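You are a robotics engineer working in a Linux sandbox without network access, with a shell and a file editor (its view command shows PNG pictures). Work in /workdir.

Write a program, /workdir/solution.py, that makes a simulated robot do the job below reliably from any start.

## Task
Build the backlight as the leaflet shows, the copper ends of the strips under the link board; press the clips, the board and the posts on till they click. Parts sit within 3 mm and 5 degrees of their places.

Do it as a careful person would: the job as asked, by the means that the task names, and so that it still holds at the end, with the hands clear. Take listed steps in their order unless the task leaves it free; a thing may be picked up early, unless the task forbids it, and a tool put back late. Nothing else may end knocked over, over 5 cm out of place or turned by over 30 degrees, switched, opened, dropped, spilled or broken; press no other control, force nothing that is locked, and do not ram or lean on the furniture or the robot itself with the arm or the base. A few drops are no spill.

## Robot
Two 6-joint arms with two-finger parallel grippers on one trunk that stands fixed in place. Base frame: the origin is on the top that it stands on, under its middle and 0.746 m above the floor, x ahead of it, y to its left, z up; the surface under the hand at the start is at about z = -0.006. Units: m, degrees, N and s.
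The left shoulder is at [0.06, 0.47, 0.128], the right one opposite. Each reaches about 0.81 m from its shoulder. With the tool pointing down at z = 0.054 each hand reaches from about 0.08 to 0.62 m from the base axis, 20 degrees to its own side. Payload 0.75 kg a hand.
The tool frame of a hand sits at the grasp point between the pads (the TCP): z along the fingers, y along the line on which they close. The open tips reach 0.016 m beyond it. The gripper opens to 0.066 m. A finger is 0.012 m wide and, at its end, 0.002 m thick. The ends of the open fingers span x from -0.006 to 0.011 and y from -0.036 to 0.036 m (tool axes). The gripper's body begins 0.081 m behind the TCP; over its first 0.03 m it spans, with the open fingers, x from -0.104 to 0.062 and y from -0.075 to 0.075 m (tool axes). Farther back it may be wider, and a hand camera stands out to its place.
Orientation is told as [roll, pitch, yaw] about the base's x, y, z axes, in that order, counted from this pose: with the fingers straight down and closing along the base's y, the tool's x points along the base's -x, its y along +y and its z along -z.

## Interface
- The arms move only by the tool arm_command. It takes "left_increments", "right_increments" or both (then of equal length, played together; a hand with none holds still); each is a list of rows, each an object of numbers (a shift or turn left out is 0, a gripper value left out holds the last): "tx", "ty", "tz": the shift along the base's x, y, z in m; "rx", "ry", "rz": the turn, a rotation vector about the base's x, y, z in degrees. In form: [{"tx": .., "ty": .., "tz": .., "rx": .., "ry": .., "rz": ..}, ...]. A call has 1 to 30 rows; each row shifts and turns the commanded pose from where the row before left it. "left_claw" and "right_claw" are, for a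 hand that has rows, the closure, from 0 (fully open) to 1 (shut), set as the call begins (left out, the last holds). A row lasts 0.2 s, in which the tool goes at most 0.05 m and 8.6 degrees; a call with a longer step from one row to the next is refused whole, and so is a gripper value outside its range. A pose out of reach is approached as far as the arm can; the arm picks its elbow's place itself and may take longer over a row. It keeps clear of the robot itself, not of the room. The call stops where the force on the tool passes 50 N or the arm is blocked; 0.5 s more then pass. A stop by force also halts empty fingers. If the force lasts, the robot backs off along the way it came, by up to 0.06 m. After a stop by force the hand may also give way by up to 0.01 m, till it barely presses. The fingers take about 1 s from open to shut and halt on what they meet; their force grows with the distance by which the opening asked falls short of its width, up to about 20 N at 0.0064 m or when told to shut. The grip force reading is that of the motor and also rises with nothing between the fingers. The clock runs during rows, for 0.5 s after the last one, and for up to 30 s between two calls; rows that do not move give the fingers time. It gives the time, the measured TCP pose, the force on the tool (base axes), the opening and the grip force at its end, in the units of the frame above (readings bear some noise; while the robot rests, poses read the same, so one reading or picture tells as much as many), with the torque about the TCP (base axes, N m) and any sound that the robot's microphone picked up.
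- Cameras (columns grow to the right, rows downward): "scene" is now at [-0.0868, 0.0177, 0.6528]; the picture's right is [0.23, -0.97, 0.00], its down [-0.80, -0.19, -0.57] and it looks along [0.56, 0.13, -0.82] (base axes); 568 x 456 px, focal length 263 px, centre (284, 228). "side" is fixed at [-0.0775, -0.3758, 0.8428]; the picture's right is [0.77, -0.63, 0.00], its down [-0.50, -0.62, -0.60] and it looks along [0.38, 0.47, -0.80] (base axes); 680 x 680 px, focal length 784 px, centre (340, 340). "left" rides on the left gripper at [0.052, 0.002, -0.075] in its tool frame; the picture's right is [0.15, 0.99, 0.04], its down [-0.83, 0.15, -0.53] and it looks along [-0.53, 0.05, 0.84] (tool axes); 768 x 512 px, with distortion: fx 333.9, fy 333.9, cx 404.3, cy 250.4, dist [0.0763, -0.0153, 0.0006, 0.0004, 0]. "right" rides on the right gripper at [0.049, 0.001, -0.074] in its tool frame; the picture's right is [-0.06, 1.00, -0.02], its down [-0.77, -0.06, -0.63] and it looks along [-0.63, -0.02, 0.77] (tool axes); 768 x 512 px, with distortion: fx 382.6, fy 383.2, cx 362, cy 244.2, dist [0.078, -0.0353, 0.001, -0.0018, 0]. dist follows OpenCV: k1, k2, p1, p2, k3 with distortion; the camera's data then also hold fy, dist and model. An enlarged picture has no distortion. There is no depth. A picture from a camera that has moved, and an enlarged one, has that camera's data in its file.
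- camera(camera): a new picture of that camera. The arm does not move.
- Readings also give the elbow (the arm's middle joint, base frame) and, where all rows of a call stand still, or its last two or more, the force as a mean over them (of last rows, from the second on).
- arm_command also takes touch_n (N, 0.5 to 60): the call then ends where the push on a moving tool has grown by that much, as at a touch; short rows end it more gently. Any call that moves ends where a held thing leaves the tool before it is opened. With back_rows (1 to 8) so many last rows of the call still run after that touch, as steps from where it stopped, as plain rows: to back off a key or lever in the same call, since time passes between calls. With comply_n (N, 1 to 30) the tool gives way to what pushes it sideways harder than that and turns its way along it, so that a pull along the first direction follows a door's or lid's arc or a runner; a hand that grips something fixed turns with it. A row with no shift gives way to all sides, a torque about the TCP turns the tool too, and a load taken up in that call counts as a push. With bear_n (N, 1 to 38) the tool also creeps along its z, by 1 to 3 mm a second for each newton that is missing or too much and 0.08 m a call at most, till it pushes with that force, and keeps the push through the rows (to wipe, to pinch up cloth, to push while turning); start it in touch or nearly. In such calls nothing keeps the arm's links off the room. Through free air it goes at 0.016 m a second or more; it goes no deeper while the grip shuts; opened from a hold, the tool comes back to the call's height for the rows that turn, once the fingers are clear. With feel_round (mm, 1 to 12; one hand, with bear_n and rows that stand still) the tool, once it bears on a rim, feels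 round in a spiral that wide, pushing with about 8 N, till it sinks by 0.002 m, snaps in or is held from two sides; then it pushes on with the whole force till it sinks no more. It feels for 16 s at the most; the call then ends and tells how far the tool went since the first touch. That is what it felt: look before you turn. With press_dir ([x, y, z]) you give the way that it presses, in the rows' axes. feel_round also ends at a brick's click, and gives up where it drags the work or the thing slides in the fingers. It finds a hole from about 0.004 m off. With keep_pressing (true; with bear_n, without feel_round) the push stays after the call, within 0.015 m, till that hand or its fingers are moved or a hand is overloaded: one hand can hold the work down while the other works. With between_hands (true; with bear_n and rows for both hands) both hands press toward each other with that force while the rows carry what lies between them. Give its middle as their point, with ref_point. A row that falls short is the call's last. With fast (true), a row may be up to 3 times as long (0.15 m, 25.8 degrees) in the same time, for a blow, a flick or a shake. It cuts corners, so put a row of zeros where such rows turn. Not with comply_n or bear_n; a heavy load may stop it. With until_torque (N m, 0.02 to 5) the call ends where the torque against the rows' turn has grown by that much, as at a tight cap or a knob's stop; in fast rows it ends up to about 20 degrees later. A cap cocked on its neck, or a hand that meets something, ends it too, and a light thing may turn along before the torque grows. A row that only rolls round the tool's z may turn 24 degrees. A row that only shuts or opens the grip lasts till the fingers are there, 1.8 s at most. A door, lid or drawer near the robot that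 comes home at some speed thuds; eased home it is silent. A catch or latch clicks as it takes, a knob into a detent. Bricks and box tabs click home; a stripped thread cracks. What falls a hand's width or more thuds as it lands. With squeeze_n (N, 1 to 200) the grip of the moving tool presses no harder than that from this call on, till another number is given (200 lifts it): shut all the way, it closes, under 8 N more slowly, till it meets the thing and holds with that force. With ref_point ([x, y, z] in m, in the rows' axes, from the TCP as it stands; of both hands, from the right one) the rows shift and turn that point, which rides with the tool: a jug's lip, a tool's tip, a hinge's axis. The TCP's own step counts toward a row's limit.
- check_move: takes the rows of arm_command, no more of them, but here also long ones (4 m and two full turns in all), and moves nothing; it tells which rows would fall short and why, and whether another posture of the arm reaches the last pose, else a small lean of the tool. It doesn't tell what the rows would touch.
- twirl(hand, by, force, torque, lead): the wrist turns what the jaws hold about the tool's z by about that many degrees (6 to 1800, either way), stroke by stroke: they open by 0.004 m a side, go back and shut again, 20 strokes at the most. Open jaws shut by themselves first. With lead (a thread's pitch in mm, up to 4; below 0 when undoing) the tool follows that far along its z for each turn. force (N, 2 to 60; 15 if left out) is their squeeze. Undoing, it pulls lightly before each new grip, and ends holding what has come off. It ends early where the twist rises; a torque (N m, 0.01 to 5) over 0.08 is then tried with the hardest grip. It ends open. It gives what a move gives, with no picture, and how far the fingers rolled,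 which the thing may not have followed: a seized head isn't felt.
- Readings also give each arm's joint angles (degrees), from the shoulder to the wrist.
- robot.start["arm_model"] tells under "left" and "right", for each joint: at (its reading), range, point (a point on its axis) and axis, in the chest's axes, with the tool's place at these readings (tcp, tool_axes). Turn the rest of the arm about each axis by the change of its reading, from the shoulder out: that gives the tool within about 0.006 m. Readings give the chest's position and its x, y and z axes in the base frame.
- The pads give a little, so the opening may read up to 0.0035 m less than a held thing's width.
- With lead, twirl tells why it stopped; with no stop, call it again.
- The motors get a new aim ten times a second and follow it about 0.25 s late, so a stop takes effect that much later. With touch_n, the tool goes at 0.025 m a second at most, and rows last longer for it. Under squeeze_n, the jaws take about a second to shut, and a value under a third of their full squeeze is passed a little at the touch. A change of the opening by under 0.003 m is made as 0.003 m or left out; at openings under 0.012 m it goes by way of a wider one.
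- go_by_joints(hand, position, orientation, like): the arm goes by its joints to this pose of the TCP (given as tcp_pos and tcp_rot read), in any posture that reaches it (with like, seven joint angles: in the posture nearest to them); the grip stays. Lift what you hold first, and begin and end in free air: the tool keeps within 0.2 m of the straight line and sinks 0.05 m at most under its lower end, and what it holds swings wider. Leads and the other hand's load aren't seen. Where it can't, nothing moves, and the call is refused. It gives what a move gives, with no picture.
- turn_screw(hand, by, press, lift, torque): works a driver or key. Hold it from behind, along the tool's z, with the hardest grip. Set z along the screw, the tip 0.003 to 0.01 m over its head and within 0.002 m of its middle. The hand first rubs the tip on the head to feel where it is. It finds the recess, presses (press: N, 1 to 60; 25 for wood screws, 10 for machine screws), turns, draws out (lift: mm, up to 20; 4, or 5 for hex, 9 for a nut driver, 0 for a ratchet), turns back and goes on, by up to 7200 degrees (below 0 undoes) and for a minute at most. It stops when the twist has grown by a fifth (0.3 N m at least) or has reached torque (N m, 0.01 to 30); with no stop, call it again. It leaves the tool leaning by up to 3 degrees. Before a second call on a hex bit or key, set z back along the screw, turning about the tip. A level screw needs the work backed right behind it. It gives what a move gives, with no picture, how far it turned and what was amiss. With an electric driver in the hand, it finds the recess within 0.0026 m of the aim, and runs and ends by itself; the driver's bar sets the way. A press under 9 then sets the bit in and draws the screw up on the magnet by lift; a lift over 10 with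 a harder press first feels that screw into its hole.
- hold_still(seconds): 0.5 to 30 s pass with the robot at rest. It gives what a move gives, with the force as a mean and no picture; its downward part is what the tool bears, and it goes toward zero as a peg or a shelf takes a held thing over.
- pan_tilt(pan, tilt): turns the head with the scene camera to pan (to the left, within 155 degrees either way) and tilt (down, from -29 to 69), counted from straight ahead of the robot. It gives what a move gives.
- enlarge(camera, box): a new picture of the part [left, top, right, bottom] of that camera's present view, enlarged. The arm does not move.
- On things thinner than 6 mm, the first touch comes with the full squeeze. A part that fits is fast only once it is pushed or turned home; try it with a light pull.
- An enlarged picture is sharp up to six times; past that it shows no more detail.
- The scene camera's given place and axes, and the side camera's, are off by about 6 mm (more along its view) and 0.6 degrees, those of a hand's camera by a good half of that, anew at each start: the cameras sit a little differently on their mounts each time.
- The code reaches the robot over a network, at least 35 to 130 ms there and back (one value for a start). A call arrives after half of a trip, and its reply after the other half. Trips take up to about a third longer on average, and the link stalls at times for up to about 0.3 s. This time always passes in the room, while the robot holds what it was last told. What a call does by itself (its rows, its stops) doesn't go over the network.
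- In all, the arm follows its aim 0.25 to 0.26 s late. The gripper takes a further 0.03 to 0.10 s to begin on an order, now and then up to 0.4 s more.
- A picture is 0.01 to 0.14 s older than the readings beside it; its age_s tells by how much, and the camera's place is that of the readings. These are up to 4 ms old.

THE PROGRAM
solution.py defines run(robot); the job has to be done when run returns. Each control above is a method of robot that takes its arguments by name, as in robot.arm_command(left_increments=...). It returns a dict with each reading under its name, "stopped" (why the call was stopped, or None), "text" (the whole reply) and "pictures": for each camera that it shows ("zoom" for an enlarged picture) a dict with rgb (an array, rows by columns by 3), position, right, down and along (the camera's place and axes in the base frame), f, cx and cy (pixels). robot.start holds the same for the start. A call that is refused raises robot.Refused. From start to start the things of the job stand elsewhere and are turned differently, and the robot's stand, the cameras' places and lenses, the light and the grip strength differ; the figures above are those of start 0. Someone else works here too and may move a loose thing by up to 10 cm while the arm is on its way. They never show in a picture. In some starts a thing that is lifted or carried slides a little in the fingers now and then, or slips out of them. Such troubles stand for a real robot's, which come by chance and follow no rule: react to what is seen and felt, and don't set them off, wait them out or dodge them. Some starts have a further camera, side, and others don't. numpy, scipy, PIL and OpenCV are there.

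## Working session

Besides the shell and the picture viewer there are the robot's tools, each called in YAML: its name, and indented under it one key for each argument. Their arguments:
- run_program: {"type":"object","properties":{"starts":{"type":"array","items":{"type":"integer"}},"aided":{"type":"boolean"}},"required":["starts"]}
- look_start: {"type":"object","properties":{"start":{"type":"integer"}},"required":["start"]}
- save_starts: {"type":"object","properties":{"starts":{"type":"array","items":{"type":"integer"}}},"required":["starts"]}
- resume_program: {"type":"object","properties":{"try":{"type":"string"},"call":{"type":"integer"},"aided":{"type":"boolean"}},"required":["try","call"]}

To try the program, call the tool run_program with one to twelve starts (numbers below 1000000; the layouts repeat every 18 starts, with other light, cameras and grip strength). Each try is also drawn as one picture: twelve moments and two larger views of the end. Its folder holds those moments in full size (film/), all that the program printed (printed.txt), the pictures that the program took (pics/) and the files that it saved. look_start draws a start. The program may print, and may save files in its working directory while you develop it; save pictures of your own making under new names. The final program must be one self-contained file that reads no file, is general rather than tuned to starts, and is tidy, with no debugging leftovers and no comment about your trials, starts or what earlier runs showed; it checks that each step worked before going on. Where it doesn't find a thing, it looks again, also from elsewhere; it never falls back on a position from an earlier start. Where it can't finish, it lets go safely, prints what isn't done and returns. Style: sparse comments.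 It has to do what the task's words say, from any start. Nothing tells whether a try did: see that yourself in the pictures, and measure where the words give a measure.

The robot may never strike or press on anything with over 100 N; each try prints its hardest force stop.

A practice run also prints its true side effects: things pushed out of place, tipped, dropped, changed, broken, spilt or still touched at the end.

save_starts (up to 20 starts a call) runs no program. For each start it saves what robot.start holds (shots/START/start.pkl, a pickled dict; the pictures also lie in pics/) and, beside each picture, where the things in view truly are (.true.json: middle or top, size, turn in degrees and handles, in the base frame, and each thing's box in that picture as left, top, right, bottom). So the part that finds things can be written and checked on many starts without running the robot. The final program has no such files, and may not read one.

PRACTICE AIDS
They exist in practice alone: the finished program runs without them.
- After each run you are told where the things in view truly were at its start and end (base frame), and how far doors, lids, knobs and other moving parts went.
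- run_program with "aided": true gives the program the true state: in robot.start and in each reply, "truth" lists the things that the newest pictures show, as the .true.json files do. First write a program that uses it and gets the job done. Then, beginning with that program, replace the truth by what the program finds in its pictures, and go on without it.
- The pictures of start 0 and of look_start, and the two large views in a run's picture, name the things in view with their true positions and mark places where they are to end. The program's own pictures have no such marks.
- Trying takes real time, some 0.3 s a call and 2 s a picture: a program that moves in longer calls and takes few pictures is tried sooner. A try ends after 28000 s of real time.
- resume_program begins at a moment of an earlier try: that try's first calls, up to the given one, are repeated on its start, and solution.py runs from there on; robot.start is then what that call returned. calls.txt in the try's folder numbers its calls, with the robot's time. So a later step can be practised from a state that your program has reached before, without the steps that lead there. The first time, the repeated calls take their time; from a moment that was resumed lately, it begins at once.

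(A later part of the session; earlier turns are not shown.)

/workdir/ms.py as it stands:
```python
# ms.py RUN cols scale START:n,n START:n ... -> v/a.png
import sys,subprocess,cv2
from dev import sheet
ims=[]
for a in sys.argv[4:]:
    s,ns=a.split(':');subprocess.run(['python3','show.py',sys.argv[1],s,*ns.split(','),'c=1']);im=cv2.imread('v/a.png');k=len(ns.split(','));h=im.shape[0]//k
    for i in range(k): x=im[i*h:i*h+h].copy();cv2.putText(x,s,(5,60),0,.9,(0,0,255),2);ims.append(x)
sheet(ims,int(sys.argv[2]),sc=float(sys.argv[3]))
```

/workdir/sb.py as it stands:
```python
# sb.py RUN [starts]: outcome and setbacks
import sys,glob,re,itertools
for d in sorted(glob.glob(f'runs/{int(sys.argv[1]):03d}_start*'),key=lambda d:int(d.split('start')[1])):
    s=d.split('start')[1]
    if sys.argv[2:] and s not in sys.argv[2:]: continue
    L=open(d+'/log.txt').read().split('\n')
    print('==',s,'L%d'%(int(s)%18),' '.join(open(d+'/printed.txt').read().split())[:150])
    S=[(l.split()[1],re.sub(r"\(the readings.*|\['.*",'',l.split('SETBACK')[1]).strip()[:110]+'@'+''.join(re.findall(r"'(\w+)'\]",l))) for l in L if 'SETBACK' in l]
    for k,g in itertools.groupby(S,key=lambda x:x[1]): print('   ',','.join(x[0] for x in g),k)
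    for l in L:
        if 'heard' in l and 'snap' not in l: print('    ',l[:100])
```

run_program:
  starts: [36,38,40,42,45,47,48,50,51,53,59,61]

```text
start 36: the program ran to its end; ended at 1385 s after 853 calls; force stops 0; side effects: none; picture: runs/014_start36/film.png
truly, at the start (base frame, m): backlight pan middle [0.283, 0.109, 0.008], turned -154.0 degrees; backlight strip middle [0.348, 0.429, 0.012], turned -176.0 degrees; backlight strip middle [0.346, 0.385, 0.012], turned -173.0 degrees; backlight strip middle [0.367, 0.33, 0.012], turned -163.0 degrees; black strip clip middle [0.254, -0.13, 0.006], turned 130.0 degrees; black strip clip middle [0.273, -0.177, 0.006], turned 80.0 degrees; black strip clip middle [0.218, -0.197, 0.006], turned -140.0 degrees; black strip clip middle [0.33, -0.144, 0.006], turned -161.0 degrees; black strip clip middle [0.301, -0.179, 0.006], turned 114.0 degrees; black strip clip middle [0.319, -0.219, 0.006], turned -1.0 degrees; white diffuser post middle [0.363, -0.164, 0.013], turned 87.0 degrees; white diffuser post middle [0.352, -0.193, 0.013], turned -118.0 degrees; white diffuser post middle [0.344, -0.231, 0.013], turned 166.0 degrees; white diffuser post middle [0.431, -0.231, 0.005], turned -23.0 degrees; white diffuser post middle [0.396, -0.193, 0.005], turned 13.0 degrees; green link board middle [0.304, -0.271, 0.01], turned 73.0 degrees
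truly, at the end (base frame, m): backlight pan middle [0.282, 0.11, 0.008], turned -154.0 degrees; backlight strip middle [0.28, 0.109, 0.013], turned -154.0 degrees; backlight strip middle [0.25, 0.172, 0.013], turned -154.0 degrees; backlight strip middle [0.311, 0.046, 0.013], turned -154.0 degrees; black strip clip middle [0.206, 0.073, 0.018], turned 49.0 degrees; black strip clip middle [0.236, 0.01, 0.018], turned -76.0 degrees; black strip clip middle [0.37, 0.075, 0.018], turned -115.0 degrees; black strip clip middle [0.175, 0.136, 0.018], turned 15.0 degrees; black strip clip middle [0.309, 0.201, 0.018], turned -159.0 degrees; black strip clip middle [0.34, 0.138, 0.018], turned -66.0 degrees; white diffuser post middle [0.286, 0.151, 0.017], turned -171.0 degrees; white diffuser post middle [0.279, 0.069, 0.017], turned 86.0 degrees; white diffuser post middle [0.355, 0.106, 0.017], turned 141.0 degrees; white diffuser post middle [0.21, 0.114, 0.017], turned -57.0 degrees; white diffuser post middle [0.202, 0.032, 0.017], turned -100.0 degrees; green link board middle [0.407, 0.17, 0.023], turned -155.0 degrees

start 38: the program ran to its end; ended at 1512 s after 905 calls; force stops 0; side effects: none; picture: runs/014_start38/film.png
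truly, at the start (base frame, m): backlight pan middle [0.312, 0.112, 0.01], turned 2.0 degrees; backlight strip middle [0.31, 0.503, 0.016], turned 179.0 degrees; backlight strip middle [0.352, 0.433, 0.016], turned 175.0 degrees; backlight strip middle [0.351, 0.387, 0.016], turned 0.0 degrees; black strip clip middle [0.228, -0.198, 0.009], turned 89.0 degrees; black strip clip middle [0.251, -0.158, 0.009], turned 65.0 degrees; black strip clip middle [0.24, -0.051, 0.005], turned 48.0 degrees; black strip clip middle [0.35, -0.101, 0.009], turned 139.0 degrees; black strip clip middle [0.328, -0.138, 0.009], turned -176.0 degrees; black strip clip middle [0.268, -0.112, 0.009], turned 162.0 degrees; white diffuser post middle [0.304, -0.196, 0.008], turned 174.0 degrees; white diffuser post middle [0.386, -0.131, 0.015], turned -7.0 degrees; white diffuser post middle [0.385, -0.195, 0.015], turned 112.0 degrees; white diffuser post middle [0.428, -0.203, 0.008], turned -70.0 degrees; white diffuser post middle [0.455, -0.094, 0.008], turned -62.0 degrees; green link board middle [0.341, -0.243, 0.01], turned -96.0 degrees
truly, at the end (base frame, m): backlight pan middle [0.31, 0.115, 0.01], turned 1.0 degrees; backlight strip middle [0.312, 0.114, 0.015], turned 1.0 degrees; backlight strip middle [0.313, 0.053, 0.015], turned 1.0 degrees; backlight strip middle [0.31, 0.176, 0.015], turned 1.0 degrees; black strip clip middle [0.253, 0.175, 0.019], turned -131.0 degrees; black strip clip middle [0.254, 0.114, 0.019], turned -95.0 degrees; black strip clip middle [0.386, 0.054, 0.019], turned 51.0 degrees; black strip clip middle [0.385, 0.116, 0.019], turned 33.0 degrees; black strip clip middle [0.255, 0.052, 0.019], turned 95.0 degrees; black strip clip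 middle [0.383, 0.178, 0.019], turned 166.0 degrees; white diffuser post middle [0.253, 0.144, 0.018], turned -158.0 degrees; white diffuser post middle [0.292, 0.083, 0.018], turned -137.0 degrees; white diffuser post middle [0.403, 0.147, 0.018], turned 130.0 degrees; white diffuser post middle [0.328, 0.146, 0.018], turned -15.0 degrees; white diffuser post middle [0.366, 0.085, 0.018], turned -45.0 degrees; green link board middle [0.188, 0.112, 0.023], turned -179.0 degrees

start 40: the program ran to its end; ended at 1556 s after 900 calls; force stops 0; side effects: none; picture: runs/014_start40/film.png
truly, at the start (base frame, m): backlight pan middle [0.299, 0.13, 0.009], turned -5.0 degrees; backlight strip middle [0.34, 0.46, 0.014], turned -174.0 degrees; backlight strip middle [0.328, 0.413, 0.014], turned 180.0 degrees; backlight strip middle [0.324, 0.36, 0.014], turned 175.0 degrees; black strip clip middle [0.302, -0.056, 0.003], turned -110.0 degrees; black strip clip middle [0.291, -0.172, 0.007], turned 116.0 degrees; black strip clip middle [0.215, -0.188, 0.007], turned -80.0 degrees; black strip clip middle [0.309, -0.129, 0.007], turned -47.0 degrees; black strip clip middle [0.327, -0.153, 0.007], turned -73.0 degrees; black strip clip middle [0.197, -0.235, 0.007], turned 144.0 degrees; white diffuser post middle [0.258, -0.153, 0.006], turned 178.0 degrees; white diffuser post middle [0.255, -0.049, 0.002], turned -58.0 degrees; white diffuser post middle [0.359, -0.187, 0.013], turned 112.0 degrees; white diffuser post middle [0.205, -0.085, 0.007], turned -13.0 degrees; white diffuser post middle [0.424, -0.185, 0.006], turned 1.0 degrees; green link board middle [0.31, -0.229, 0.011], turned 91.0 degrees
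truly, at the end (base frame, m): backlight pan middle [0.3, 0.132, 0.009], turned -4.0 degrees; backlight strip middle [0.302, 0.132, 0.014], turned -4.0 degrees; backlight strip middle [0.297, 0.065, 0.014], turned -4.0 degrees; backlight strip middle [0.306, 0.199, 0.014], turned -4.0 degrees; black strip clip middle [0.385, 0.193, 0.018], turned 159.0 degrees; black strip clip middle [0.239, 0.136, 0.018], turned -67.0 degrees; black strip clip middle [0.244, 0.203, 0.018], turned 79.0 degrees; black strip clip middle [0.381, 0.126, 0.018], turned -56.0 degrees; black strip clip middle [0.234, 0.07, 0.018], turned 160.0 degrees; black strip clip middle [0.376, 0.059, 0.018], turned 13.0 degrees; white diffuser post middle [0.358, 0.094, 0.017], turned -95.0 degrees; white diffuser post middle [0.241, 0.17, 0.017], turned 59.0 degrees; white diffuser post middle [0.322, 0.164, 0.017], turned 165.0 degrees; white diffuser post middle [0.277, 0.1, 0.017], turned -148.0 degrees; white diffuser post middle [0.403, 0.158, 0.017], turned -41.0 degrees; green link board middle [0.168, 0.141, 0.023], turned -4.0 degrees

start 42: the program ran to its end; ended at 1570 s after 928 calls; force stops 0; side effects: none; picture: runs/014_start42/film.png
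truly, at the start (base frame, m): backlight pan middle [0.311, 0.097, 0.011], turned -85.0 degrees; backlight strip middle [0.343, 0.457, 0.018], turned -174.0 degrees; backlight strip middle [0.325, 0.41, 0.018], turned -175.0 degrees; backlight strip middle [0.322, 0.356, 0.018], turned 177.0 degrees; black strip clip middle [0.299, -0.194, 0.01], turned -56.0 degrees; black strip clip middle [0.43, -0.314, 0.01], turned 3.0 degrees; black strip clip middle [0.275, -0.097, 0.01], turned 120.0 degrees; black strip clip middle [0.219, -0.109, 0.006], turned -54.0 degrees; black strip clip middle [0.259, -0.225, 0.01], turned 68.0 degrees; black strip clip middle [0.294, -0.279, 0.01], turned 63.0 degrees; white diffuser post middle [0.346, -0.31, 0.009], turned -119.0 degrees; white diffuser post middle [0.336, -0.217, 0.009], turned -176.0 degrees; white diffuser post middle [0.368, -0.201, 0.009], turned 26.0 degrees; white diffuser post middle [0.479, -0.233, 0.005], turned -82.0 degrees; white diffuser post middle [0.331, -0.181, 0.009], turned -122.0 degrees; green link board middle [0.425, -0.222, 0.014], turned 171.0 degrees
truly, at the end (base frame, m): backlight pan middle [0.311, 0.097, 0.011], turned -85.0 degrees; backlight strip middle [0.25, 0.091, 0.016], turned -85.0 degrees; backlight strip middle [0.311, 0.096, 0.016], turned -85.0 degrees; backlight strip middle [0.372, 0.101, 0.016], turned -85.0 degrees; black strip clip middle [0.367, 0.158, 0.02], turned -7.0 degrees; black strip clip middle [0.378, 0.029, 0.02], turned 169.0 degrees; black strip clip middle [0.306, 0.153, 0.02], turned 124.0 degrees; black strip clip middle [0.245, 0.147, 0.02], turned -5.0 degrees; black strip clip middle [0.317, 0.024, 0.02], turned -20.0 degrees; black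 strip clip middle [0.256, 0.018, 0.02], turned -83.0 degrees; white diffuser post middle [0.336, 0.155, 0.019], turned -51.0 degrees; white diffuser post middle [0.279, 0.113, 0.019], turned 82.0 degrees; white diffuser post middle [0.343, 0.082, 0.019], turned -106.0 degrees; white diffuser post middle [0.349, 0.008, 0.019], turned -164.0 degrees; white diffuser post middle [0.285, 0.04, 0.019], turned -151.0 degrees; green link board middle [0.3, 0.217, 0.024], turned 95.0 degrees

start 45: the program ran to its end; ended at 1789 s after 1097 calls; force stops 0; side effects: none; picture: runs/014_start45/film.png
truly, at the start (base frame, m): backlight pan middle [0.349, 0.131, 0.009], turned -81.0 degrees; backlight strip middle [0.318, 0.472, 0.015], turned -174.0 degrees; backlight strip middle [0.34, 0.426, 0.015], turned -172.0 degrees; backlight strip middle [0.339, 0.363, 0.015], turned -179.0 degrees; black strip clip middle [0.315, -0.135, 0.007], turned 179.0 degrees; black strip clip middle [0.363, -0.224, 0.007], turned -151.0 degrees; black strip clip middle [0.3, -0.242, 0.007], turned 77.0 degrees; black strip clip middle [0.367, -0.146, 0.007], turned 7.0 degrees; black strip clip middle [0.343, -0.166, 0.007], turned 135.0 degrees; black strip clip middle [0.261, -0.081, 0.003], turned -142.0 degrees; white diffuser post middle [0.39, -0.196, 0.007], turned 107.0 degrees; white diffuser post middle [0.418, -0.171, 0.014], turned -147.0 degrees; white diffuser post middle [0.289, -0.155, 0.007], turned 5.0 degrees; white diffuser post middle [0.354, -0.286, 0.007], turned -29.0 degrees; white diffuser post middle [0.289, -0.217, 0.007], turned -59.0 degrees; green link board middle [0.397, -0.248, 0.012], turned 104.0 degrees
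truly, at the end (base frame, m): backlight pan middle [0.346, 0.136, 0.009], turned -81.0 degrees; backlight strip middle [0.277, 0.124, 0.015], turned -81.0 degrees; backlight strip middle [0.415, 0.145, 0.015], turned -82.0 degrees; backlight strip middle [0.346, 0.134, 0.015], turned -82.0 degrees; black strip clip middle [0.336, 0.199, 0.02], turned -84.0 degrees; black strip clip middle [0.427, 0.063, 0.02], turned -65.0 degrees; black strip clip middle [0.267, 0.189, 0.02], turned -120.0 degrees; black strip clip middle [0.358, 0.053, 0.02], turned -142.0 degrees; black strip clip middle [0.289, 0.042, 0.02], turned 39.0 degrees; black strip clip middle [0.405, 0.209, 0.02], turned -174.0 degrees; white diffuser post middle [0.32, 0.068, 0.018], turned -157.0 degrees; white diffuser post middle [0.371, 0.204, 0.018], turned -94.0 degrees; white diffuser post middle [0.308, 0.152, 0.018], turned 139.0 degrees; white diffuser post middle [0.12, 0.098, 0.01], turned 127.0 degrees; white diffuser post middle [0.383, 0.12, 0.018], turned 1.0 degrees; green link board middle [0.325, 0.272, 0.024], turned 98.0 degrees

start 47: the program ran to its end; ended at 1409 s after 900 calls; force stops 0; side effects: none; picture: runs/014_start47/film.png
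truly, at the start (base frame, m): backlight pan middle [0.287, 0.001, 0.005], turned -89.0 degrees; backlight strip middle [0.324, 0.353, 0.011], turned 178.0 degrees; backlight strip middle [0.345, 0.288, 0.011], turned 175.0 degrees; backlight strip middle [0.333, 0.25, 0.011], turned 175.0 degrees; black strip clip middle [0.165, -0.318, 0.004], turned 2.0 degrees; black strip clip middle [0.201, -0.207, 0.004], turned -67.0 degrees; black strip clip middle [0.189, -0.195, 0.004], turned -172.0 degrees; black strip clip middle [0.289, -0.21, 0.004], turned 165.0 degrees; black strip clip middle [0.2, -0.236, 0.004], turned -43.0 degrees; black strip clip middle [0.222, -0.267, 0.004], turned -107.0 degrees; white diffuser post middle [0.265, -0.23, 0.004], turned 73.0 degrees; white diffuser post middle [0.3, -0.286, 0.011], turned -2.0 degrees; white diffuser post middle [0.231, -0.202, 0.004], turned -93.0 degrees; white diffuser post middle [0.398, -0.263, 0.004], turned 75.0 degrees; white diffuser post middle [0.227, -0.409, 0.0], turned 160.0 degrees; green link board middle [0.287, -0.339, 0.008], turned -92.0 degrees
truly, at the end (base frame, m): backlight pan middle [0.287, 0.003, 0.005], turned -90.0 degrees; backlight strip middle [0.223, 0.0, 0.011], turned -89.0 degrees; backlight strip middle [0.351, 0.001, 0.011], turned -89.0 degrees; backlight strip middle [0.288, 0.001, 0.011], turned -90.0 degrees; black strip clip middle [0.224, -0.075, 0.015], turned -180.0 degrees; black strip clip middle [0.351, 0.061, 0.015], turned 24.0 degrees; black strip clip middle [0.287, 0.06, 0.015], turned -171.0 degrees; black strip clip middle [0.223, 0.06, 0.015], turned -40.0 degrees; black strip clip middle [0.288, -0.075, 0.015], turned -180.0 degrees; black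 strip clip middle [0.351, -0.074, 0.015], turned 148.0 degrees; white diffuser post middle [0.319, -0.017, 0.013], turned 176.0 degrees; white diffuser post middle [0.256, -0.056, 0.013], turned -143.0 degrees; white diffuser post middle [0.32, -0.094, 0.013], turned 113.0 degrees; white diffuser post middle [0.319, 0.061, 0.013], turned 149.0 degrees; white diffuser post middle [0.255, 0.022, 0.013], turned 4.0 degrees; green link board middle [0.287, 0.128, 0.019], turned -90.0 degrees

start 48: the program ran to its end; ended at 1433 s after 778 calls; force stops 0; side effects: none; picture: runs/014_start48/film.png
truly, at the start (base frame, m): backlight pan middle [0.355, 0.043, 0.005], turned -86.0 degrees; backlight strip middle [0.333, 0.37, 0.009], turned -179.0 degrees; backlight strip middle [0.343, 0.313, 0.009], turned 179.0 degrees; backlight strip middle [0.312, 0.272, 0.009], turned -176.0 degrees; black strip clip middle [0.36, -0.201, 0.003], turned 58.0 degrees; black strip clip middle [0.312, -0.203, 0.003], turned 48.0 degrees; black strip clip middle [0.43, -0.334, 0.003], turned -109.0 degrees; black strip clip middle [0.338, -0.295, 0.003], turned -29.0 degrees; black strip clip middle [0.411, -0.307, 0.003], turned 154.0 degrees; black strip clip middle [0.36, -0.381, 0.003], turned 123.0 degrees; white diffuser post middle [0.344, -0.342, 0.003], turned 147.0 degrees; white diffuser post middle [0.425, -0.395, 0.003], turned -57.0 degrees; white diffuser post middle [0.429, -0.272, 0.01], turned -50.0 degrees; white diffuser post middle [0.393, -0.225, 0.003], turned -151.0 degrees; white diffuser post middle [0.516, -0.166, -0.001], turned -34.0 degrees; green link board middle [0.48, -0.297, 0.007], turned -171.0 degrees
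truly, at the end (base frame, m): backlight pan middle [0.354, 0.042, 0.005], turned -87.0 degrees; backlight strip middle [0.418, 0.043, 0.01], turned -86.0 degrees; backlight strip middle [0.354, 0.041, 0.01], turned -87.0 degrees; backlight strip middle [0.29, 0.036, 0.01], turned -87.0 degrees; black strip clip middle [0.294, -0.039, 0.014], turned -88.0 degrees; black strip clip middle [0.287, 0.096, 0.014], turned -146.0 degrees; black strip clip middle [0.415, 0.104, 0.014], turned -63.0 degrees; black strip clip middle [0.351, 0.1, 0.014], turned 61.0 degrees; black strip clip middle [0.422, -0.032, 0.014], turned 23.0 degrees; black strip clip middle [0.358, -0.035, 0.014], turned 37.0 degrees; white diffuser post middle [0.325, -0.018, 0.013], turned 29.0 degrees; white diffuser post middle [0.321, 0.06, 0.013], turned -170.0 degrees; white diffuser post middle [0.391, -0.053, 0.013], turned -142.0 degrees; white diffuser post middle [0.383, 0.102, 0.013], turned 53.0 degrees; white diffuser post middle [0.387, 0.025, 0.013], turned -107.0 degrees; green link board middle [0.347, 0.168, 0.018], turned -87.0 degrees

start 50: the program ran to its end; ended at 1513 s after 857 calls; force stops 0; side effects: none; picture: runs/014_start50/film.png
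truly, at the start (base frame, m): backlight pan middle [0.295, 0.094, 0.006], turned -6.0 degrees; backlight strip middle [0.361, 0.408, 0.01], turned 178.0 degrees; backlight strip middle [0.348, 0.375, 0.01], turned 177.0 degrees; backlight strip middle [0.354, 0.321, 0.01], turned 171.0 degrees; black strip clip middle [0.265, -0.128, 0.004], turned -73.0 degrees; black strip clip middle [0.236, -0.183, 0.004], turned 96.0 degrees; black strip clip middle [0.235, -0.232, 0.004], turned -60.0 degrees; black strip clip middle [0.311, -0.225, 0.004], turned -154.0 degrees; black strip clip middle [0.209, -0.268, 0.004], turned 169.0 degrees; black strip clip middle [0.291, -0.247, 0.004], turned -13.0 degrees; white diffuser post middle [0.312, -0.146, 0.003], turned -178.0 degrees; white diffuser post middle [0.273, -0.185, 0.003], turned -107.0 degrees; white diffuser post middle [0.252, -0.102, -0.001], turned -102.0 degrees; white diffuser post middle [0.359, -0.332, -0.001], turned -102.0 degrees; white diffuser post middle [0.311, -0.323, -0.001], turned -70.0 degrees; green link board middle [0.322, -0.275, 0.008], turned 100.0 degrees
truly, at the end (base frame, m): backlight pan middle [0.295, 0.094, 0.006], turned -6.0 degrees; backlight strip middle [0.297, 0.094, 0.012], turned -6.0 degrees; backlight strip middle [0.289, 0.023, 0.012], turned -7.0 degrees; backlight strip middle [0.305, 0.165, 0.012], turned -6.0 degrees; black strip clip middle [0.381, 0.084, 0.016], turned 129.0 degrees; black strip clip middle [0.222, 0.03, 0.016], turned -43.0 degrees; black strip clip middle [0.23, 0.101, 0.016], turned 56.0 degrees; black strip clip middle [0.238, 0.172, 0.016], turned -129.0 degrees; black strip clip middle [0.373, 0.013, 0.016], turned 72.0 degrees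; black strip clip middle [0.389, 0.155, 0.016], turned 40.0 degrees; white diffuser post middle [0.269, 0.061, 0.015], turned 164.0 degrees; white diffuser post middle [0.234, 0.137, 0.015], turned -17.0 degrees; white diffuser post middle [0.406, 0.117, 0.015], turned -69.0 degrees; white diffuser post middle [0.355, 0.051, 0.015], turned -171.0 degrees; green link board middle [0.155, 0.11, 0.021], turned -6.0 degrees; screen cloth middle [0.345, 0.581, 0.01], its own corners [[0.281, 0.642, -0.007], [0.278, 0.56, -0.007], [0.313, 0.505, -0.007], [0.343, 0.62, 0.033]], 19% lying open

start 51: the program ran to its end; ended at 1367 s after 832 calls; force stops 0; side effects: none; picture: runs/014_start51/film.png
truly, at the start (base frame, m): backlight pan middle [0.322, 0.121, 0.004], turned -90.0 degrees; backlight strip middle [0.334, 0.462, 0.008], turned -168.0 degrees; backlight strip middle [0.331, 0.409, 0.008], turned -176.0 degrees; backlight strip middle [0.361, 0.362, 0.008], turned 180.0 degrees; black strip clip middle [0.283, -0.125, 0.002], turned 19.0 degrees; black strip clip middle [0.243, -0.108, 0.002], turned 173.0 degrees; black strip clip middle [0.334, -0.164, 0.002], turned -118.0 degrees; black strip clip middle [0.238, -0.148, 0.002], turned 157.0 degrees; black strip clip middle [0.311, -0.107, 0.002], turned 35.0 degrees; black strip clip middle [0.218, -0.073, -0.002], turned 81.0 degrees; white diffuser post middle [0.367, -0.128, 0.009], turned -164.0 degrees; white diffuser post middle [0.289, -0.154, 0.002], turned -99.0 degrees; white diffuser post middle [0.349, -0.192, 0.009], turned -65.0 degrees; white diffuser post middle [0.206, -0.199, -0.003], turned -155.0 degrees; white diffuser post middle [0.331, -0.293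, -0.003], turned 102.0 degrees; green link board middle [0.353, -0.232, 0.006], turned 81.0 degrees
truly, at the end (base frame, m): backlight pan middle [0.321, 0.123, 0.004], turned -90.0 degrees; backlight strip middle [0.32, 0.122, 0.009], turned -90.0 degrees; backlight strip middle [0.254, 0.121, 0.009], turned -90.0 degrees; backlight strip middle [0.388, 0.121, 0.009], turned -90.0 degrees; black strip clip middle [0.254, 0.184, 0.013], turned -175.0 degrees; black strip clip middle [0.388, 0.184, 0.013], turned -144.0 degrees; black strip clip middle [0.254, 0.042, 0.013], turned 63.0 degrees; black strip clip middle [0.321, 0.184, 0.013], turned -110.0 degrees; black strip clip middle [0.321, 0.042, 0.013], turned -55.0 degrees; black strip clip middle [0.387, 0.042, 0.013], turned 79.0 degrees; white diffuser post middle [0.354, 0.022, 0.012], turned 105.0 degrees; white diffuser post middle [0.354, 0.184, 0.012], turned 19.0 degrees; white diffuser post middle [0.287, 0.062, 0.012], turned 159.0 degrees; white diffuser post middle [0.354, 0.103, 0.012], turned -92.0 degrees; white diffuser post middle [0.287, 0.143, 0.012], turned -150.0 degrees; green link board middle [0.321, 0.255, 0.018], turned 90.0 degrees

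start 53: the program ran to its end; ended at 1601 s after 939 calls; force stops 0; side effects: none; picture: runs/014_start53/film.png
truly, at the start (base frame, m): backlight pan middle [0.281, 0.029, 0.004], turned -93.0 degrees; backlight strip middle [0.305, 0.361, 0.009], turned 176.0 degrees; backlight strip middle [0.313, 0.322, 0.009], turned 177.0 degrees; backlight strip middle [0.323, 0.269, 0.009], turned 178.0 degrees; black strip clip middle [0.278, -0.157, -0.001], turned -145.0 degrees; black strip clip middle [0.187, -0.149, -0.001], turned -9.0 degrees; black strip clip middle [0.202, -0.204, 0.003], turned 106.0 degrees; black strip clip middle [0.24, -0.158, -0.001], turned -54.0 degrees; black strip clip middle [0.229, -0.216, 0.003], turned 124.0 degrees; black strip clip middle [0.171, -0.307, 0.003], turned 26.0 degrees; white diffuser post middle [0.317, -0.221, 0.009], turned 78.0 degrees; white diffuser post middle [0.159, -0.344, 0.003], turned -13.0 degrees; white diffuser post middle [0.286, -0.291, 0.009], turned 110.0 degrees; white diffuser post middle [0.392, -0.278, 0.002], turned 74.0 degrees; white diffuser post middle [0.328, -0.385, -0.002], turned 51.0 degrees; green link board middle [0.263, -0.351, 0.007], turned 87.0 degrees
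truly, at the end (base frame, m): backlight pan middle [0.281, 0.035, 0.004], turned -92.0 degrees; backlight strip middle [0.342, 0.031, 0.009], turned -92.0 degrees; backlight strip middle [0.281, 0.033, 0.009], turned -92.0 degrees; backlight strip middle [0.219, 0.036, 0.009], turned -92.0 degrees; black strip clip middle [0.345, 0.088, 0.013], turned -104.0 degrees; black strip clip middle [0.221, 0.093, 0.013], turned 137.0 degrees; black strip clip middle [0.339, -0.043, 0.013], turned 59.0 degrees; black strip clip middle [0.283, 0.091, 0.013], turned -25.0 degrees; black strip clip middle [0.278, -0.04, 0.013], turned 54.0 degrees; black strip clip middle [0.216, -0.038, 0.013], turned -154.0 degrees; white diffuser post middle [0.247, -0.02, 0.011], turned -59.0 degrees; white diffuser post middle [0.251, 0.055, 0.011], turned -34.0 degrees; white diffuser post middle [0.308, -0.06, 0.011], turned 34.0 degrees; white diffuser post middle [0.314, 0.09, 0.011], turned 143.0 degrees; white diffuser post middle [0.311, 0.015, 0.011], turned 3.0 degrees; green link board middle [0.286, 0.156, 0.017], turned 88.0 degrees

start 59: the program ran to its end; ended at 1445 s after 871 calls; force stops 0; side effects: none; picture: runs/014_start59/film.png
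truly, at the start (base frame, m): backlight pan middle [0.254, 0.057, 0.008], turned -94.0 degrees; backlight strip middle [0.319, 0.386, 0.014], turned 178.0 degrees; backlight strip middle [0.317, 0.341, 0.014], turned 179.0 degrees; backlight strip middle [0.316, 0.296, 0.014], turned 178.0 degrees; black strip clip middle [0.166, -0.197, 0.007], turned -7.0 degrees; black strip clip middle [0.199, -0.222, 0.007], turned -156.0 degrees; black strip clip middle [0.214, -0.278, 0.007], turned -105.0 degrees; black strip clip middle [0.257, -0.285, 0.007], turned 46.0 degrees; black strip clip middle [0.162, -0.286, 0.007], turned -98.0 degrees; black strip clip middle [0.172, -0.227, 0.007], turned -175.0 degrees; white diffuser post middle [0.19, -0.136, 0.002], turned 103.0 degrees; white diffuser post middle [0.24, -0.185, 0.006], turned -74.0 degrees; white diffuser post middle [0.288, -0.254, 0.013], turned -31.0 degrees; white diffuser post middle [0.395, -0.222, 0.002], turned 67.0 degrees; white diffuser post middle [0.303, -0.161, 0.006], turned 78.0 degrees; green link board middle [0.269, -0.327, 0.01], turned 85.0 degrees
truly, at the end (base frame, m): backlight pan middle [0.253, 0.058, 0.008], turned -94.0 degrees; backlight strip middle [0.317, 0.051, 0.013], turned -94.0 degrees; backlight strip middle [0.254, 0.055, 0.013], turned -94.0 degrees; backlight strip middle [0.19, 0.06, 0.013], turned -94.0 degrees; black strip clip middle [0.258, 0.116, 0.018], turned 43.0 degrees; black strip clip middle [0.321, 0.111, 0.018], turned -98.0 degrees; black strip clip middle [0.184, -0.015, 0.018], turned 71.0 degrees; black strip clip middle [0.248, -0.02, 0.018], turned -55.0 degrees; black strip clip middle [0.312, -0.024, 0.018], turned 152.0 degrees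; black strip clip middle [0.194, 0.12, 0.018], turned -44.0 degrees; white diffuser post middle [0.289, 0.114, 0.016], turned 176.0 degrees; white diffuser post middle [0.284, 0.036, 0.016], turned -45.0 degrees; white diffuser post middle [0.218, 0.002, 0.016], turned 174.0 degrees; white diffuser post middle [0.223, 0.079, 0.016], turned -44.0 degrees; white diffuser post middle [0.279, -0.041, 0.016], turned -78.0 degrees; green link board middle [0.262, 0.183, 0.022], turned 86.0 degrees

start 61: the program ran to its end; ended at 1432 s after 837 calls; force stops 0; side effects: none; picture: runs/014_start61/film.png
truly, at the start (base frame, m): backlight pan middle [0.311, 0.089, 0.009], turned 176.0 degrees; backlight strip middle [0.332, 0.416, 0.014], turned -11.0 degrees; backlight strip middle [0.342, 0.375, 0.014], turned -10.0 degrees; backlight strip middle [0.314, 0.301, 0.014], turned 173.0 degrees; black strip clip middle [0.355, -0.185, 0.007], turned 138.0 degrees; black strip clip middle [0.264, -0.208, 0.007], turned -49.0 degrees; black strip clip middle [0.294, -0.092, 0.003], turned 29.0 degrees; black strip clip middle [0.26, -0.095, 0.003], turned -65.0 degrees; black strip clip middle [0.361, -0.127, 0.007], turned -41.0 degrees; black strip clip middle [0.319, -0.25, 0.007], turned 52.0 degrees; white diffuser post middle [0.356, -0.24, 0.006], turned -54.0 degrees; white diffuser post middle [0.385, -0.156, 0.014], turned 117.0 degrees; white diffuser post middle [0.265, -0.247, 0.006], turned -158.0 degrees; white diffuser post middle [0.23, -0.297, 0.002], turned -111.0 degrees; white diffuser post middle [0.411, -0.127, 0.006], turned -31.0 degrees; green link board middle [0.421, -0.251, 0.008], turned 115.0 degrees
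truly, at the end (base frame, m): backlight pan middle [0.31, 0.088, 0.009], turned 177.0 degrees; backlight strip middle [0.304, 0.019, 0.014], turned 177.0 degrees; backlight strip middle [0.308, 0.089, 0.014], turned 177.0 degrees; backlight strip middle [0.313, 0.158, 0.014], turned 176.0 degrees; black strip clip middle [0.369, 0.015, 0.019], turned 29.0 degrees; black strip clip middle [0.378, 0.154, 0.019], turned -126.0 degrees; black strip clip middle [0.226, 0.093, 0.019], turned 115.0 degrees; black strip clip middle [0.23, 0.163, 0.019], turned -23.0 degrees; black strip clip middle [0.373, 0.085, 0.019], turned -56.0 degrees; black strip clip middle [0.222, 0.024, 0.019], turned -86.0 degrees; white diffuser post middle [0.333, 0.122, 0.017], turned -146.0 degrees; white diffuser post middle [0.202, 0.06, 0.017], turned -171.0 degrees; white diffuser post middle [0.371, 0.05, 0.017], turned -48.0 degrees; white diffuser post middle [0.287, 0.055, 0.017], turned 157.0 degrees; white diffuser post middle [0.249, 0.127, 0.017], turned 94.0 degrees; green link board middle [0.447, 0.08, 0.023], turned -3.0 degrees
```

```bash
cd /workdir && python3 sb.py 14; ls runs/014_start50; python3 st.py 14
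```

```text
== 36 L0 xxxxxxxxxxxxxxx
== 38 L2 xxxxxxxxxxxxxxx
== 40 L4 xxxxxxxxxxxxxxx
    45 the pan is not where it was@sight
== 42 L6 xxxxxxxxxxxxxxx
    842 no hand can bring a post to its seat@choose
== 45 L9 Not fitted: 1 x post, because the pan is not where it was. xxxxxxxxxxxxxx.
    45 the pan is not where it was@sight
    575,583 something covers the pins for a board@fit
    903,925,942,962,982,1000,1020,1041,1064,1089 the pan is not where it was@check_pan
== 47 L11 xxxxxxxxxxxxxxx
== 48 L12 xxxxxxxxxxxxxxx
== 50 L14 xxxxxxxxxxxxxxx
== 51 L15 xxxxxxxxxxxxxxx
    45 the pan is not where it was@sight
== 53 L17 xxxxxxxxxxxxxxx
== 59 L5 xxxxxxxxxxxxxxx
    801 the post is not where it was seen@take
== 61 L7 xxxxxxxxxxxxxxx
    769 the fingers did not get the post@take
calls.txt
film
film.png
log.txt
pics
printed.txt
rec.pkl
solution.py
elbow<44     1 tries 5.0 unsettled 0 stirs [0 1 0] failed []
elbow<50     1 tries 8.0 unsettled 1 stirs [1 0 0] failed []
elbow<56     1 tries 7.0 unsettled 0 stirs [0 0 1] failed ['50/213']
elbow<64     31 tries 3.9 unsettled 7 stirs [24  5  2] failed ['45/415']
elbow<80     76 tries 3.4 unsettled 7 stirs [62  9  5] failed []
elbow<100    56 tries 3.5 unsettled 7 stirs [52  1  3] failed ['53/524']
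elbow<180    23 tries 2.4 unsettled 0 stirs [21  1  1] failed []
strip        36 tries 4.1 unsettled 7 stirs [33  3  0] failed []
clip         72 tries 3.5 unsettled 8 stirs [58  9  5] failed ['50/213', '45/415']
board        12 tries 3.2 unsettled 1 stirs [8 0 4] failed ['53/524']
post         69 tries 3.1 unsettled 6 stirs [61  5  3] failed []
left         145 tries 3.4 unsettled 17 stirs [126  11   8] failed ['45/415', '53/524']
right        44 tries 3.5 unsettled 5 stirs [34  6  4] failed ['50/213']
pitch<-7     16 tries 3.2 unsettled 1 stirs [13  1  2] failed []
pitch<7      131 tries 3.5 unsettled 16 stirs [112  12   7] failed ['45/415', '53/524']
pitch<30     42 tries 3.5 unsettled 5 stirs [35  4  3] failed ['50/213']
```

```bash
cd /workdir && awk '$2>=570 && $2<=600 || $2>=898 && $2<=945' runs/014_start45/log.txt | grep -v "outline survey\|outline take_stock" | cut -c1-150 | head -90; python3 ms.py 14 3 0.85 45:575,583,903,925,942,1089
```

```text
 914 570    settled 1 [0.2 0.1 0.2][0.5 -0.2 0.2]
 917 573    search board 0.79 [0.0 0.0 0.0][0.0 0.0 0.0]
 917 573    hold [-0.4 0.1 0.1][0.4 0.2 0.1] 0.92 0.92
 917 573   took w-1.2 True
 917 573 STEP board 0 fit left [318.5 303.7] pitch 0 q [-34.0 13.0 115.0 0.0 51.0 -134.0] seat 9
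 917 573    vantage [-11.0 -16.0 0.0] strain 0.0
 923 575    marks 3 [6.0 1.0 -6.0][-0.4 0.1 3.0]
 923 575    outline check_pan x 0.00 [0.1 -1.2 2.8][0.1 0.2 -0.2]
 923 575    bare False
 923 575    bare False
 923 575    search board -0.06 [3.0 0.0 0.0][0.0 0.0 0.0]
 923 575    outline is_seated board 0.02 [0.0 -0.0 -0.0][0.0 -0.0 -0.3]
 923 575   seated False
 923 575 SETBACK something covers the pins for a board ['add', 'fit']
 927 577    marks 7 [-0.4 -0.1 -3.3][-0.1 0.1 -0.0]
 927 581 SURVEY scale 1.057 [338.7 165.2] b0(120,-6)96 p1(392,-201)86 p0(413,-172)82 p1(277,-150)79 p1(340,-288)73 p1(275,-219)71
 927 581 STEP board 0 fit left [319.0 303.9] pitch 0 q [-34.0 13.0 115.0 0.0 51.0 -134.0] seat 9
 927 581    vantage [-11.0 -16.0 0.0] strain 0.0
 934 583    marks 2 [5.2 4.7 -4.7][-0.3 -0.3 2.8]
 934 583    outline check_pan x 0.12 [-4.7 -2.9 0.5][0.0 0.0 0.1]
 934 583    bare False
 934 583    bare False
 934 583    search board -0.01 [0.0 3.0 0.0][0.0 0.0 0.0]
 934 583    outline is_seated board 0.00 [-3.0 -0.4 0.1][0.0 0.0 0.0]
 934 583   seated False
 934 583 SETBACK something covers the pins for a board ['add', 'fit']
 939 585    marks 16 [-0.9 -0.4 -1.9][-0.1 0.0 -0.1]
 939 589 SURVEY scale 1.057 [348.2 129.6] b0(120,-6)96 p1(394,-202)85 p0(415,-172)82 p1(278,-151)79 p1(343,-290)72 p1(277,-220)71
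 939 589 STEP board 0 fit left [327.7 268.2] pitch 0 q [-38.0 17.0 109.0 0.0 52.0 -138.0] seat 9
 939 589    vantage [-11.0 -16.0 0.0] strain 0.0
 946 591    marks 3 [-0.3 -0.1 0.8][0.0 -0.1 -0.2]
 946 591    outline check_pan x 0.97 [0.1 0.2 -1.2][0.1 0.2 0.2]
 946 591    bare True
 946 591    vantage [-6.0 -0.0 0.0] strain 0.0
 948 592    settled 0 [0.5 0.1 1.1][-0.3 -0.3 0.0]
 948 593    search board 0.79 [0.0 1.0 0.0][0.0 0.0 0.0]
 948 593    hold [0.1 -0.0 -0.3][-0.2 -0.5 -0.1] 0.89 0.90
 948 593    marks 4 [0.6 0.5 0.2][0.0 0.1 0.0]
 948 593    outline aim x 0.87 [-0.5 -0.6 -0.2][-0.1 0.0 -0.1]
 948 593    outline aim x 0.96 [0.0 0.0 0.1][0.0 0.0 -0.0]
 950 594    settled 1 [-0.2 -1.1 -0.2][-0.0 -0.1 0.1]
 951 595    settled 1 [-0.2 0.1 -0.7][0.6 0.3 0.0]
 953 596    sink [0.2 -0.4 9.5][0.7 0.4 -0.3] F [-2.5 1.8 2.9] w26.3
 954 597    sink [0.5 -0.4 6.7][1.0 0.6 0.3] F [-1.1 0.8 2.6] w26.3
 955 598    sink [-0.0 -0.5 4.1][1.1 0.9 0.1] F [-0.3 0.5 2.4] w26.3
 957 599    sink [0.2 -0.7 2.1][1.2 1.0 0.1] F [-1.0 0.2 2.4] w26.3
 958 600    sink [0.2 -0.6 1.8][1.2 1.0 0.0] F [-1.1 0.4 5.0] w26.3
1493 899    settled 3 [0.2 -0.2 0.7][-0.3 -0.2 -0.1]
1494 900    sink [0.1 0.6 5.9][0.1 0.2 0.2] F [-1.3 3.2 1.0] w13.3
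1495 901    sink [0.1 -0.0 1.8][0.1 0.3 -0.0] F [-0.5 1.1 1.6] w13.3
1497 902    sink [0.1 -0.2 1.4][0.0 0.4 0.0] F [-1.9 2.6 4.1] w13.3
1497 902    engaged True [0.1 -0.2 1.4][0.0 0.4 0.0] F [-1.9 2.6 4.1] w13.3
1497 903    marks 1 [0.1 0.7 0.0][-0.0 -0.0 0.0]
1497 903 SETBACK the pan is not where it was ['add', 'fit', 'check_pan']
1502 905    marks 11 [-0.4 -0.1 0.1][-0.1 0.0 -0.0]
1502 909 SURVEY scale 1.057 [348.1 129.6] p0(118,-94)90
1502 909 STEP post 0 fit left [397.3 31.9] pitch -16 q [-52.0 46.0 68.0 -5.0 47.0 13.0] seat 14
1502 909    vantage [4.8 -0.0 -1.4] strain 0.0
1508 911    marks 5 [0.1 -0.0 0.5][0.1 -0.5 0.4]
1508 911    outline check_pan x 0.98 [-0.3 0.6 0.1][-0.2 -0.2 -0.1]
1508 911    bare True
1512 913    settled 1 [0.1 -0.6 1.4][-0.0 0.2 -0.1]
1512 914    search post 0.57 [0.0 0.0 0.0][0.0 0.0 0.0]
1512 914    hold [-0.0 0.0 -0.0][0.0 0.3 -0.0] 0.81 0.82
1512 914    outline aim x 0.80 [-0.0 0.1 -0.1][0.0 -0.0 -0.0]
1516 917    settled 3 [-0.4 -0.2 -1.5][-0.2 -0.1 0.1]
1522 921    settled 4 [-0.2 -0.3 0.7][-0.2 0.0 0.1]
1523 922    sink [-0.1 0.1 5.5][0.4 0.0 -0.1] F [-3.9 4.9 0.3] w13.3
1524 923    sink [0.3 0.0 2.1][0.6 0.1 0.1] F [-2.3 3.6 1.6] w13.3
1526 924    sink [0.4 -0.7 0.8][0.6 0.2 0.1] F [-5.4 6.3 3.0] w13.3
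1526 924    engaged True [0.4 -0.7 0.8][0.6 0.2 0.1] F [-5.4 6.3 3.0] w13.3
1526 925    marks 1 [-0.2 0.4 -0.0][-0.0 0.0 0.0]
1526 925 SETBACK the pan is not where it was ['add', 'fit', 'check_pan']
1531 927    marks 11 [-0.2 -0.0 -0.2][-0.1 0.0 -0.0]
1531 931 SURVEY scale 1.057 [348.2 129.6] p0(118,-94)90
1531 931 STEP post 0 fit left [397.3 31.9] pitch -16 q [-52.0 46.0 68.0 -6.0 47.0 13.0] seat 14
1531 931    vantage [4.8 -0.0 -1.5] strain 0.0
1539 933    marks 6 [0.2 -0.0 0.6][0.2 -0.4 0.4]
1539 933    outline check_pan x 0.98 [-0.4 0.6 0.2][-0.2 -0.2 -0.1]
1539 933    bare True
1541 934    settled 0 [-0.1 0.6 1.6][0.2 -0.1 -0.0]
1541 935    search post 0.53 [0.0 0.0 0.0][0.0 0.0 0.0]
1541 935    hold [-0.0 -0.0 -0.0][0.1 0.3 -0.0] 0.81 0.81
1541 935    outline aim x 0.89 [-0.0 -0.0 -0.0][0.0 -0.0 0.0]
1543 936    settled 1 [-0.7 1.6 -2.8][0.3 0.6 0.2]
1544 937    settled 1 [0.3 -0.3 0.5][-0.3 0.2 -0.4]
1546 938    sink [-0.6 0.2 7.4][0.0 0.4 -0.4] F [0.1 1.8 1.6] w13.3
1547 939    sink [0.7 -0.5 6.0][-0.1 0.3 -0.1] F [-0.4 0.2 2.0] w13.3
1548 940    sink [0.0 -0.1 3.6][0.2 0.6 0.2] F [-2.9 3.9 1.6] w13.3
1550 941    sink [0.5 -0.1 0.9][0.3 0.5 -0.1] F [-2.8 1.3 1.7] w13.3
```

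View /workdir/v/a.png

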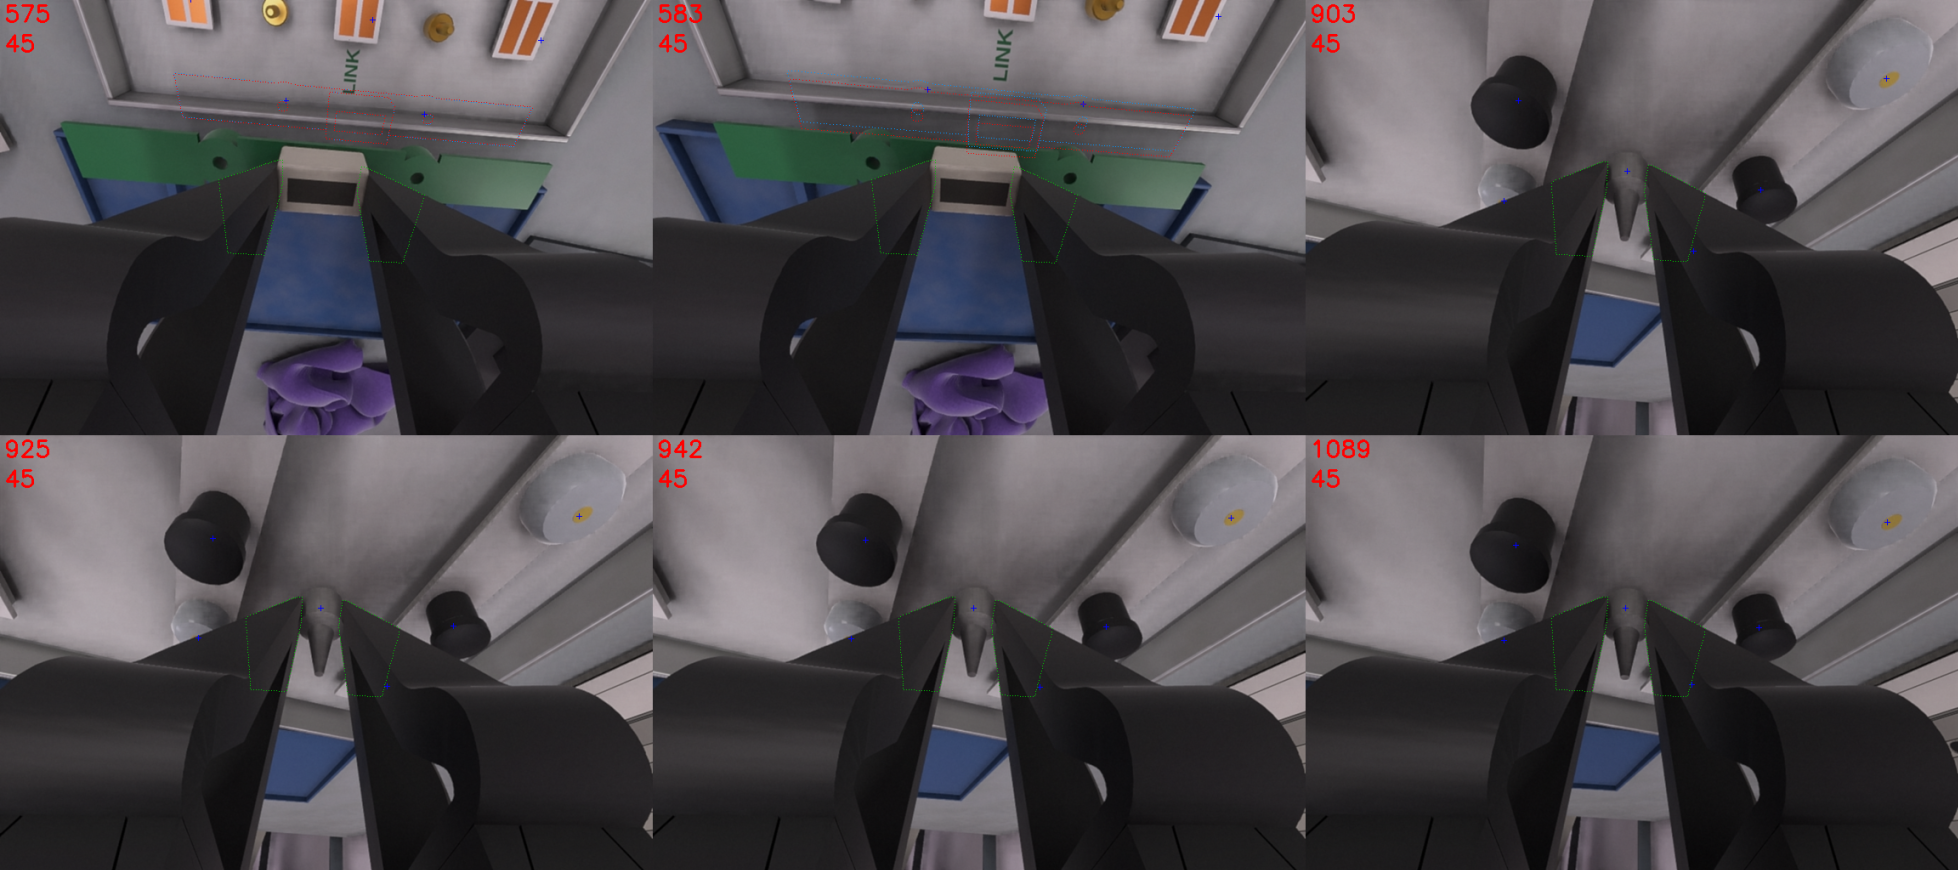

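```bash
cd /workdir && cat > /tmp/q.py <<'EOF'
import glob,re,collections,numpy as np
sh=[];sm=collections.defaultdict(list)
for d in sorted(glob.glob('runs/014_start*')):
    L=open(d+'/log.txt').read().split('\n');s=d.split('start')[1]
    for a,b in zip(L,L[1:]):
        if 'outline check_pan' in b: sh.append((float(b.split()[5]),s,b.split()[1],a.split()[3]))
        if 'marks' in a and ('outline survey' in b or 'outline take_stock' in b or 'outline begin' in b or 'outline calibrate' in b or 'outline measure_size' in b): sm[s].append('%s:%s/%s'%(b.split()[1],a.split()[3],b.split()[5][2:]))
sh.sort();print(len(sh),sh[:30]);print(np.percentile([x[0] for x in sh],[5,10,25,50]))
for s in sm: print(s,*sm[s][:14])
EOF
python3 /tmp/q.py
```

```text
524 [(0.0, '38', '75', '1'), (0.0, '45', '575', '3'), (0.0, '61', '76', '0'), (0.12, '45', '583', '2'), (0.45, '36', '763', '1'), (0.7, '36', '517', '1'), (0.72, '59', '181', '4'), (0.73, '36', '75', '0'), (0.76, '36', '390', '5'), (0.78, '40', '552', '3'), (0.79, '48', '420', '3'), (0.8, '50', '127', '7'), (0.81, '36', '94', '7'), (0.81, '53', '541', '3'), (0.83, '40', '269', '7'), (0.83, '45', '602', '3'), (0.83, '50', '351', '5'), (0.84, '36', '129', '4'), (0.84, '38', '139', '3'), (0.84, '59', '140', '5'), (0.85, '36', '402', '5'), (0.85, '38', '552', '3'), (0.85, '59', '215', '5'), (0.86, '38', '241', '4'), (0.86, '40', '332', '5'), (0.86, '48', '625', '5'), (0.86, '51', '141', '12'), (0.86, '61', '387', '6'), (0.86, '61', '650', '2'), (0.87, '36', '689', '3')]
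[0.86 0.89 0.93 0.96]
36 5:13/00 17:13/99 32:13/99 47:13/99 48:13/99 150:18/00 473:21/00 523:19/00
38 5:13/99 17:13/99 32:13/99 47:13/00 48:13/99 148:13/99 505:7/98 559:6/98
40 5:13/00 17:13/99 32:13/99 47:13/99 48:13/00 145:20/00 503:21/00 560:19/00
42 5:13/00 18:13/00 33:13/00 48:13/00 49:13/00 141:13/00 501:13/00 550:11/00 844:7/00
45 5:13/00 17:13/00 32:13/00 47:13/00 48:13/00 147:15/00 542:9/10 577:7/12 585:16/00 608:14/00 905:11/00 927:11/00 944:8/00 964:9/00
47 5:13/00 17:13/00 32:13/00 47:13/00 48:13/00 157:18/00 509:19/00 585:15/00
48 5:13/00 17:13/00 32:13/00 47:13/00 48:13/00 154:13/99 372:13/00 446:11/99
50 5:13/00 17:13/00 32:13/00 47:13/00 48:13/00 151:17/00 468:17/00 523:16/00
51 5:13/00 17:13/00 32:13/00 47:13/00 48:13/00 143:13/91 482:13/96 534:11/93
53 5:13/00 17:13/00 32:13/00 47:13/00 48:13/00 143:13/99 491:13/99 585:11/00
59 5:13/00 17:13/99 32:13/00 47:13/00 48:13/00 149:13/00 486:13/00 536:11/00 804:7/00
61 5:13/00 17:13/00 32:13/00 47:13/00 48:13/00 143:20/00 484:19/00 567:18/00 771:12/00
```

```bash
cd /workdir && python3 ms.py 14 3 0.8 36:763,517,75 38:75 61:76 59:181
```

```text
(no output)
```

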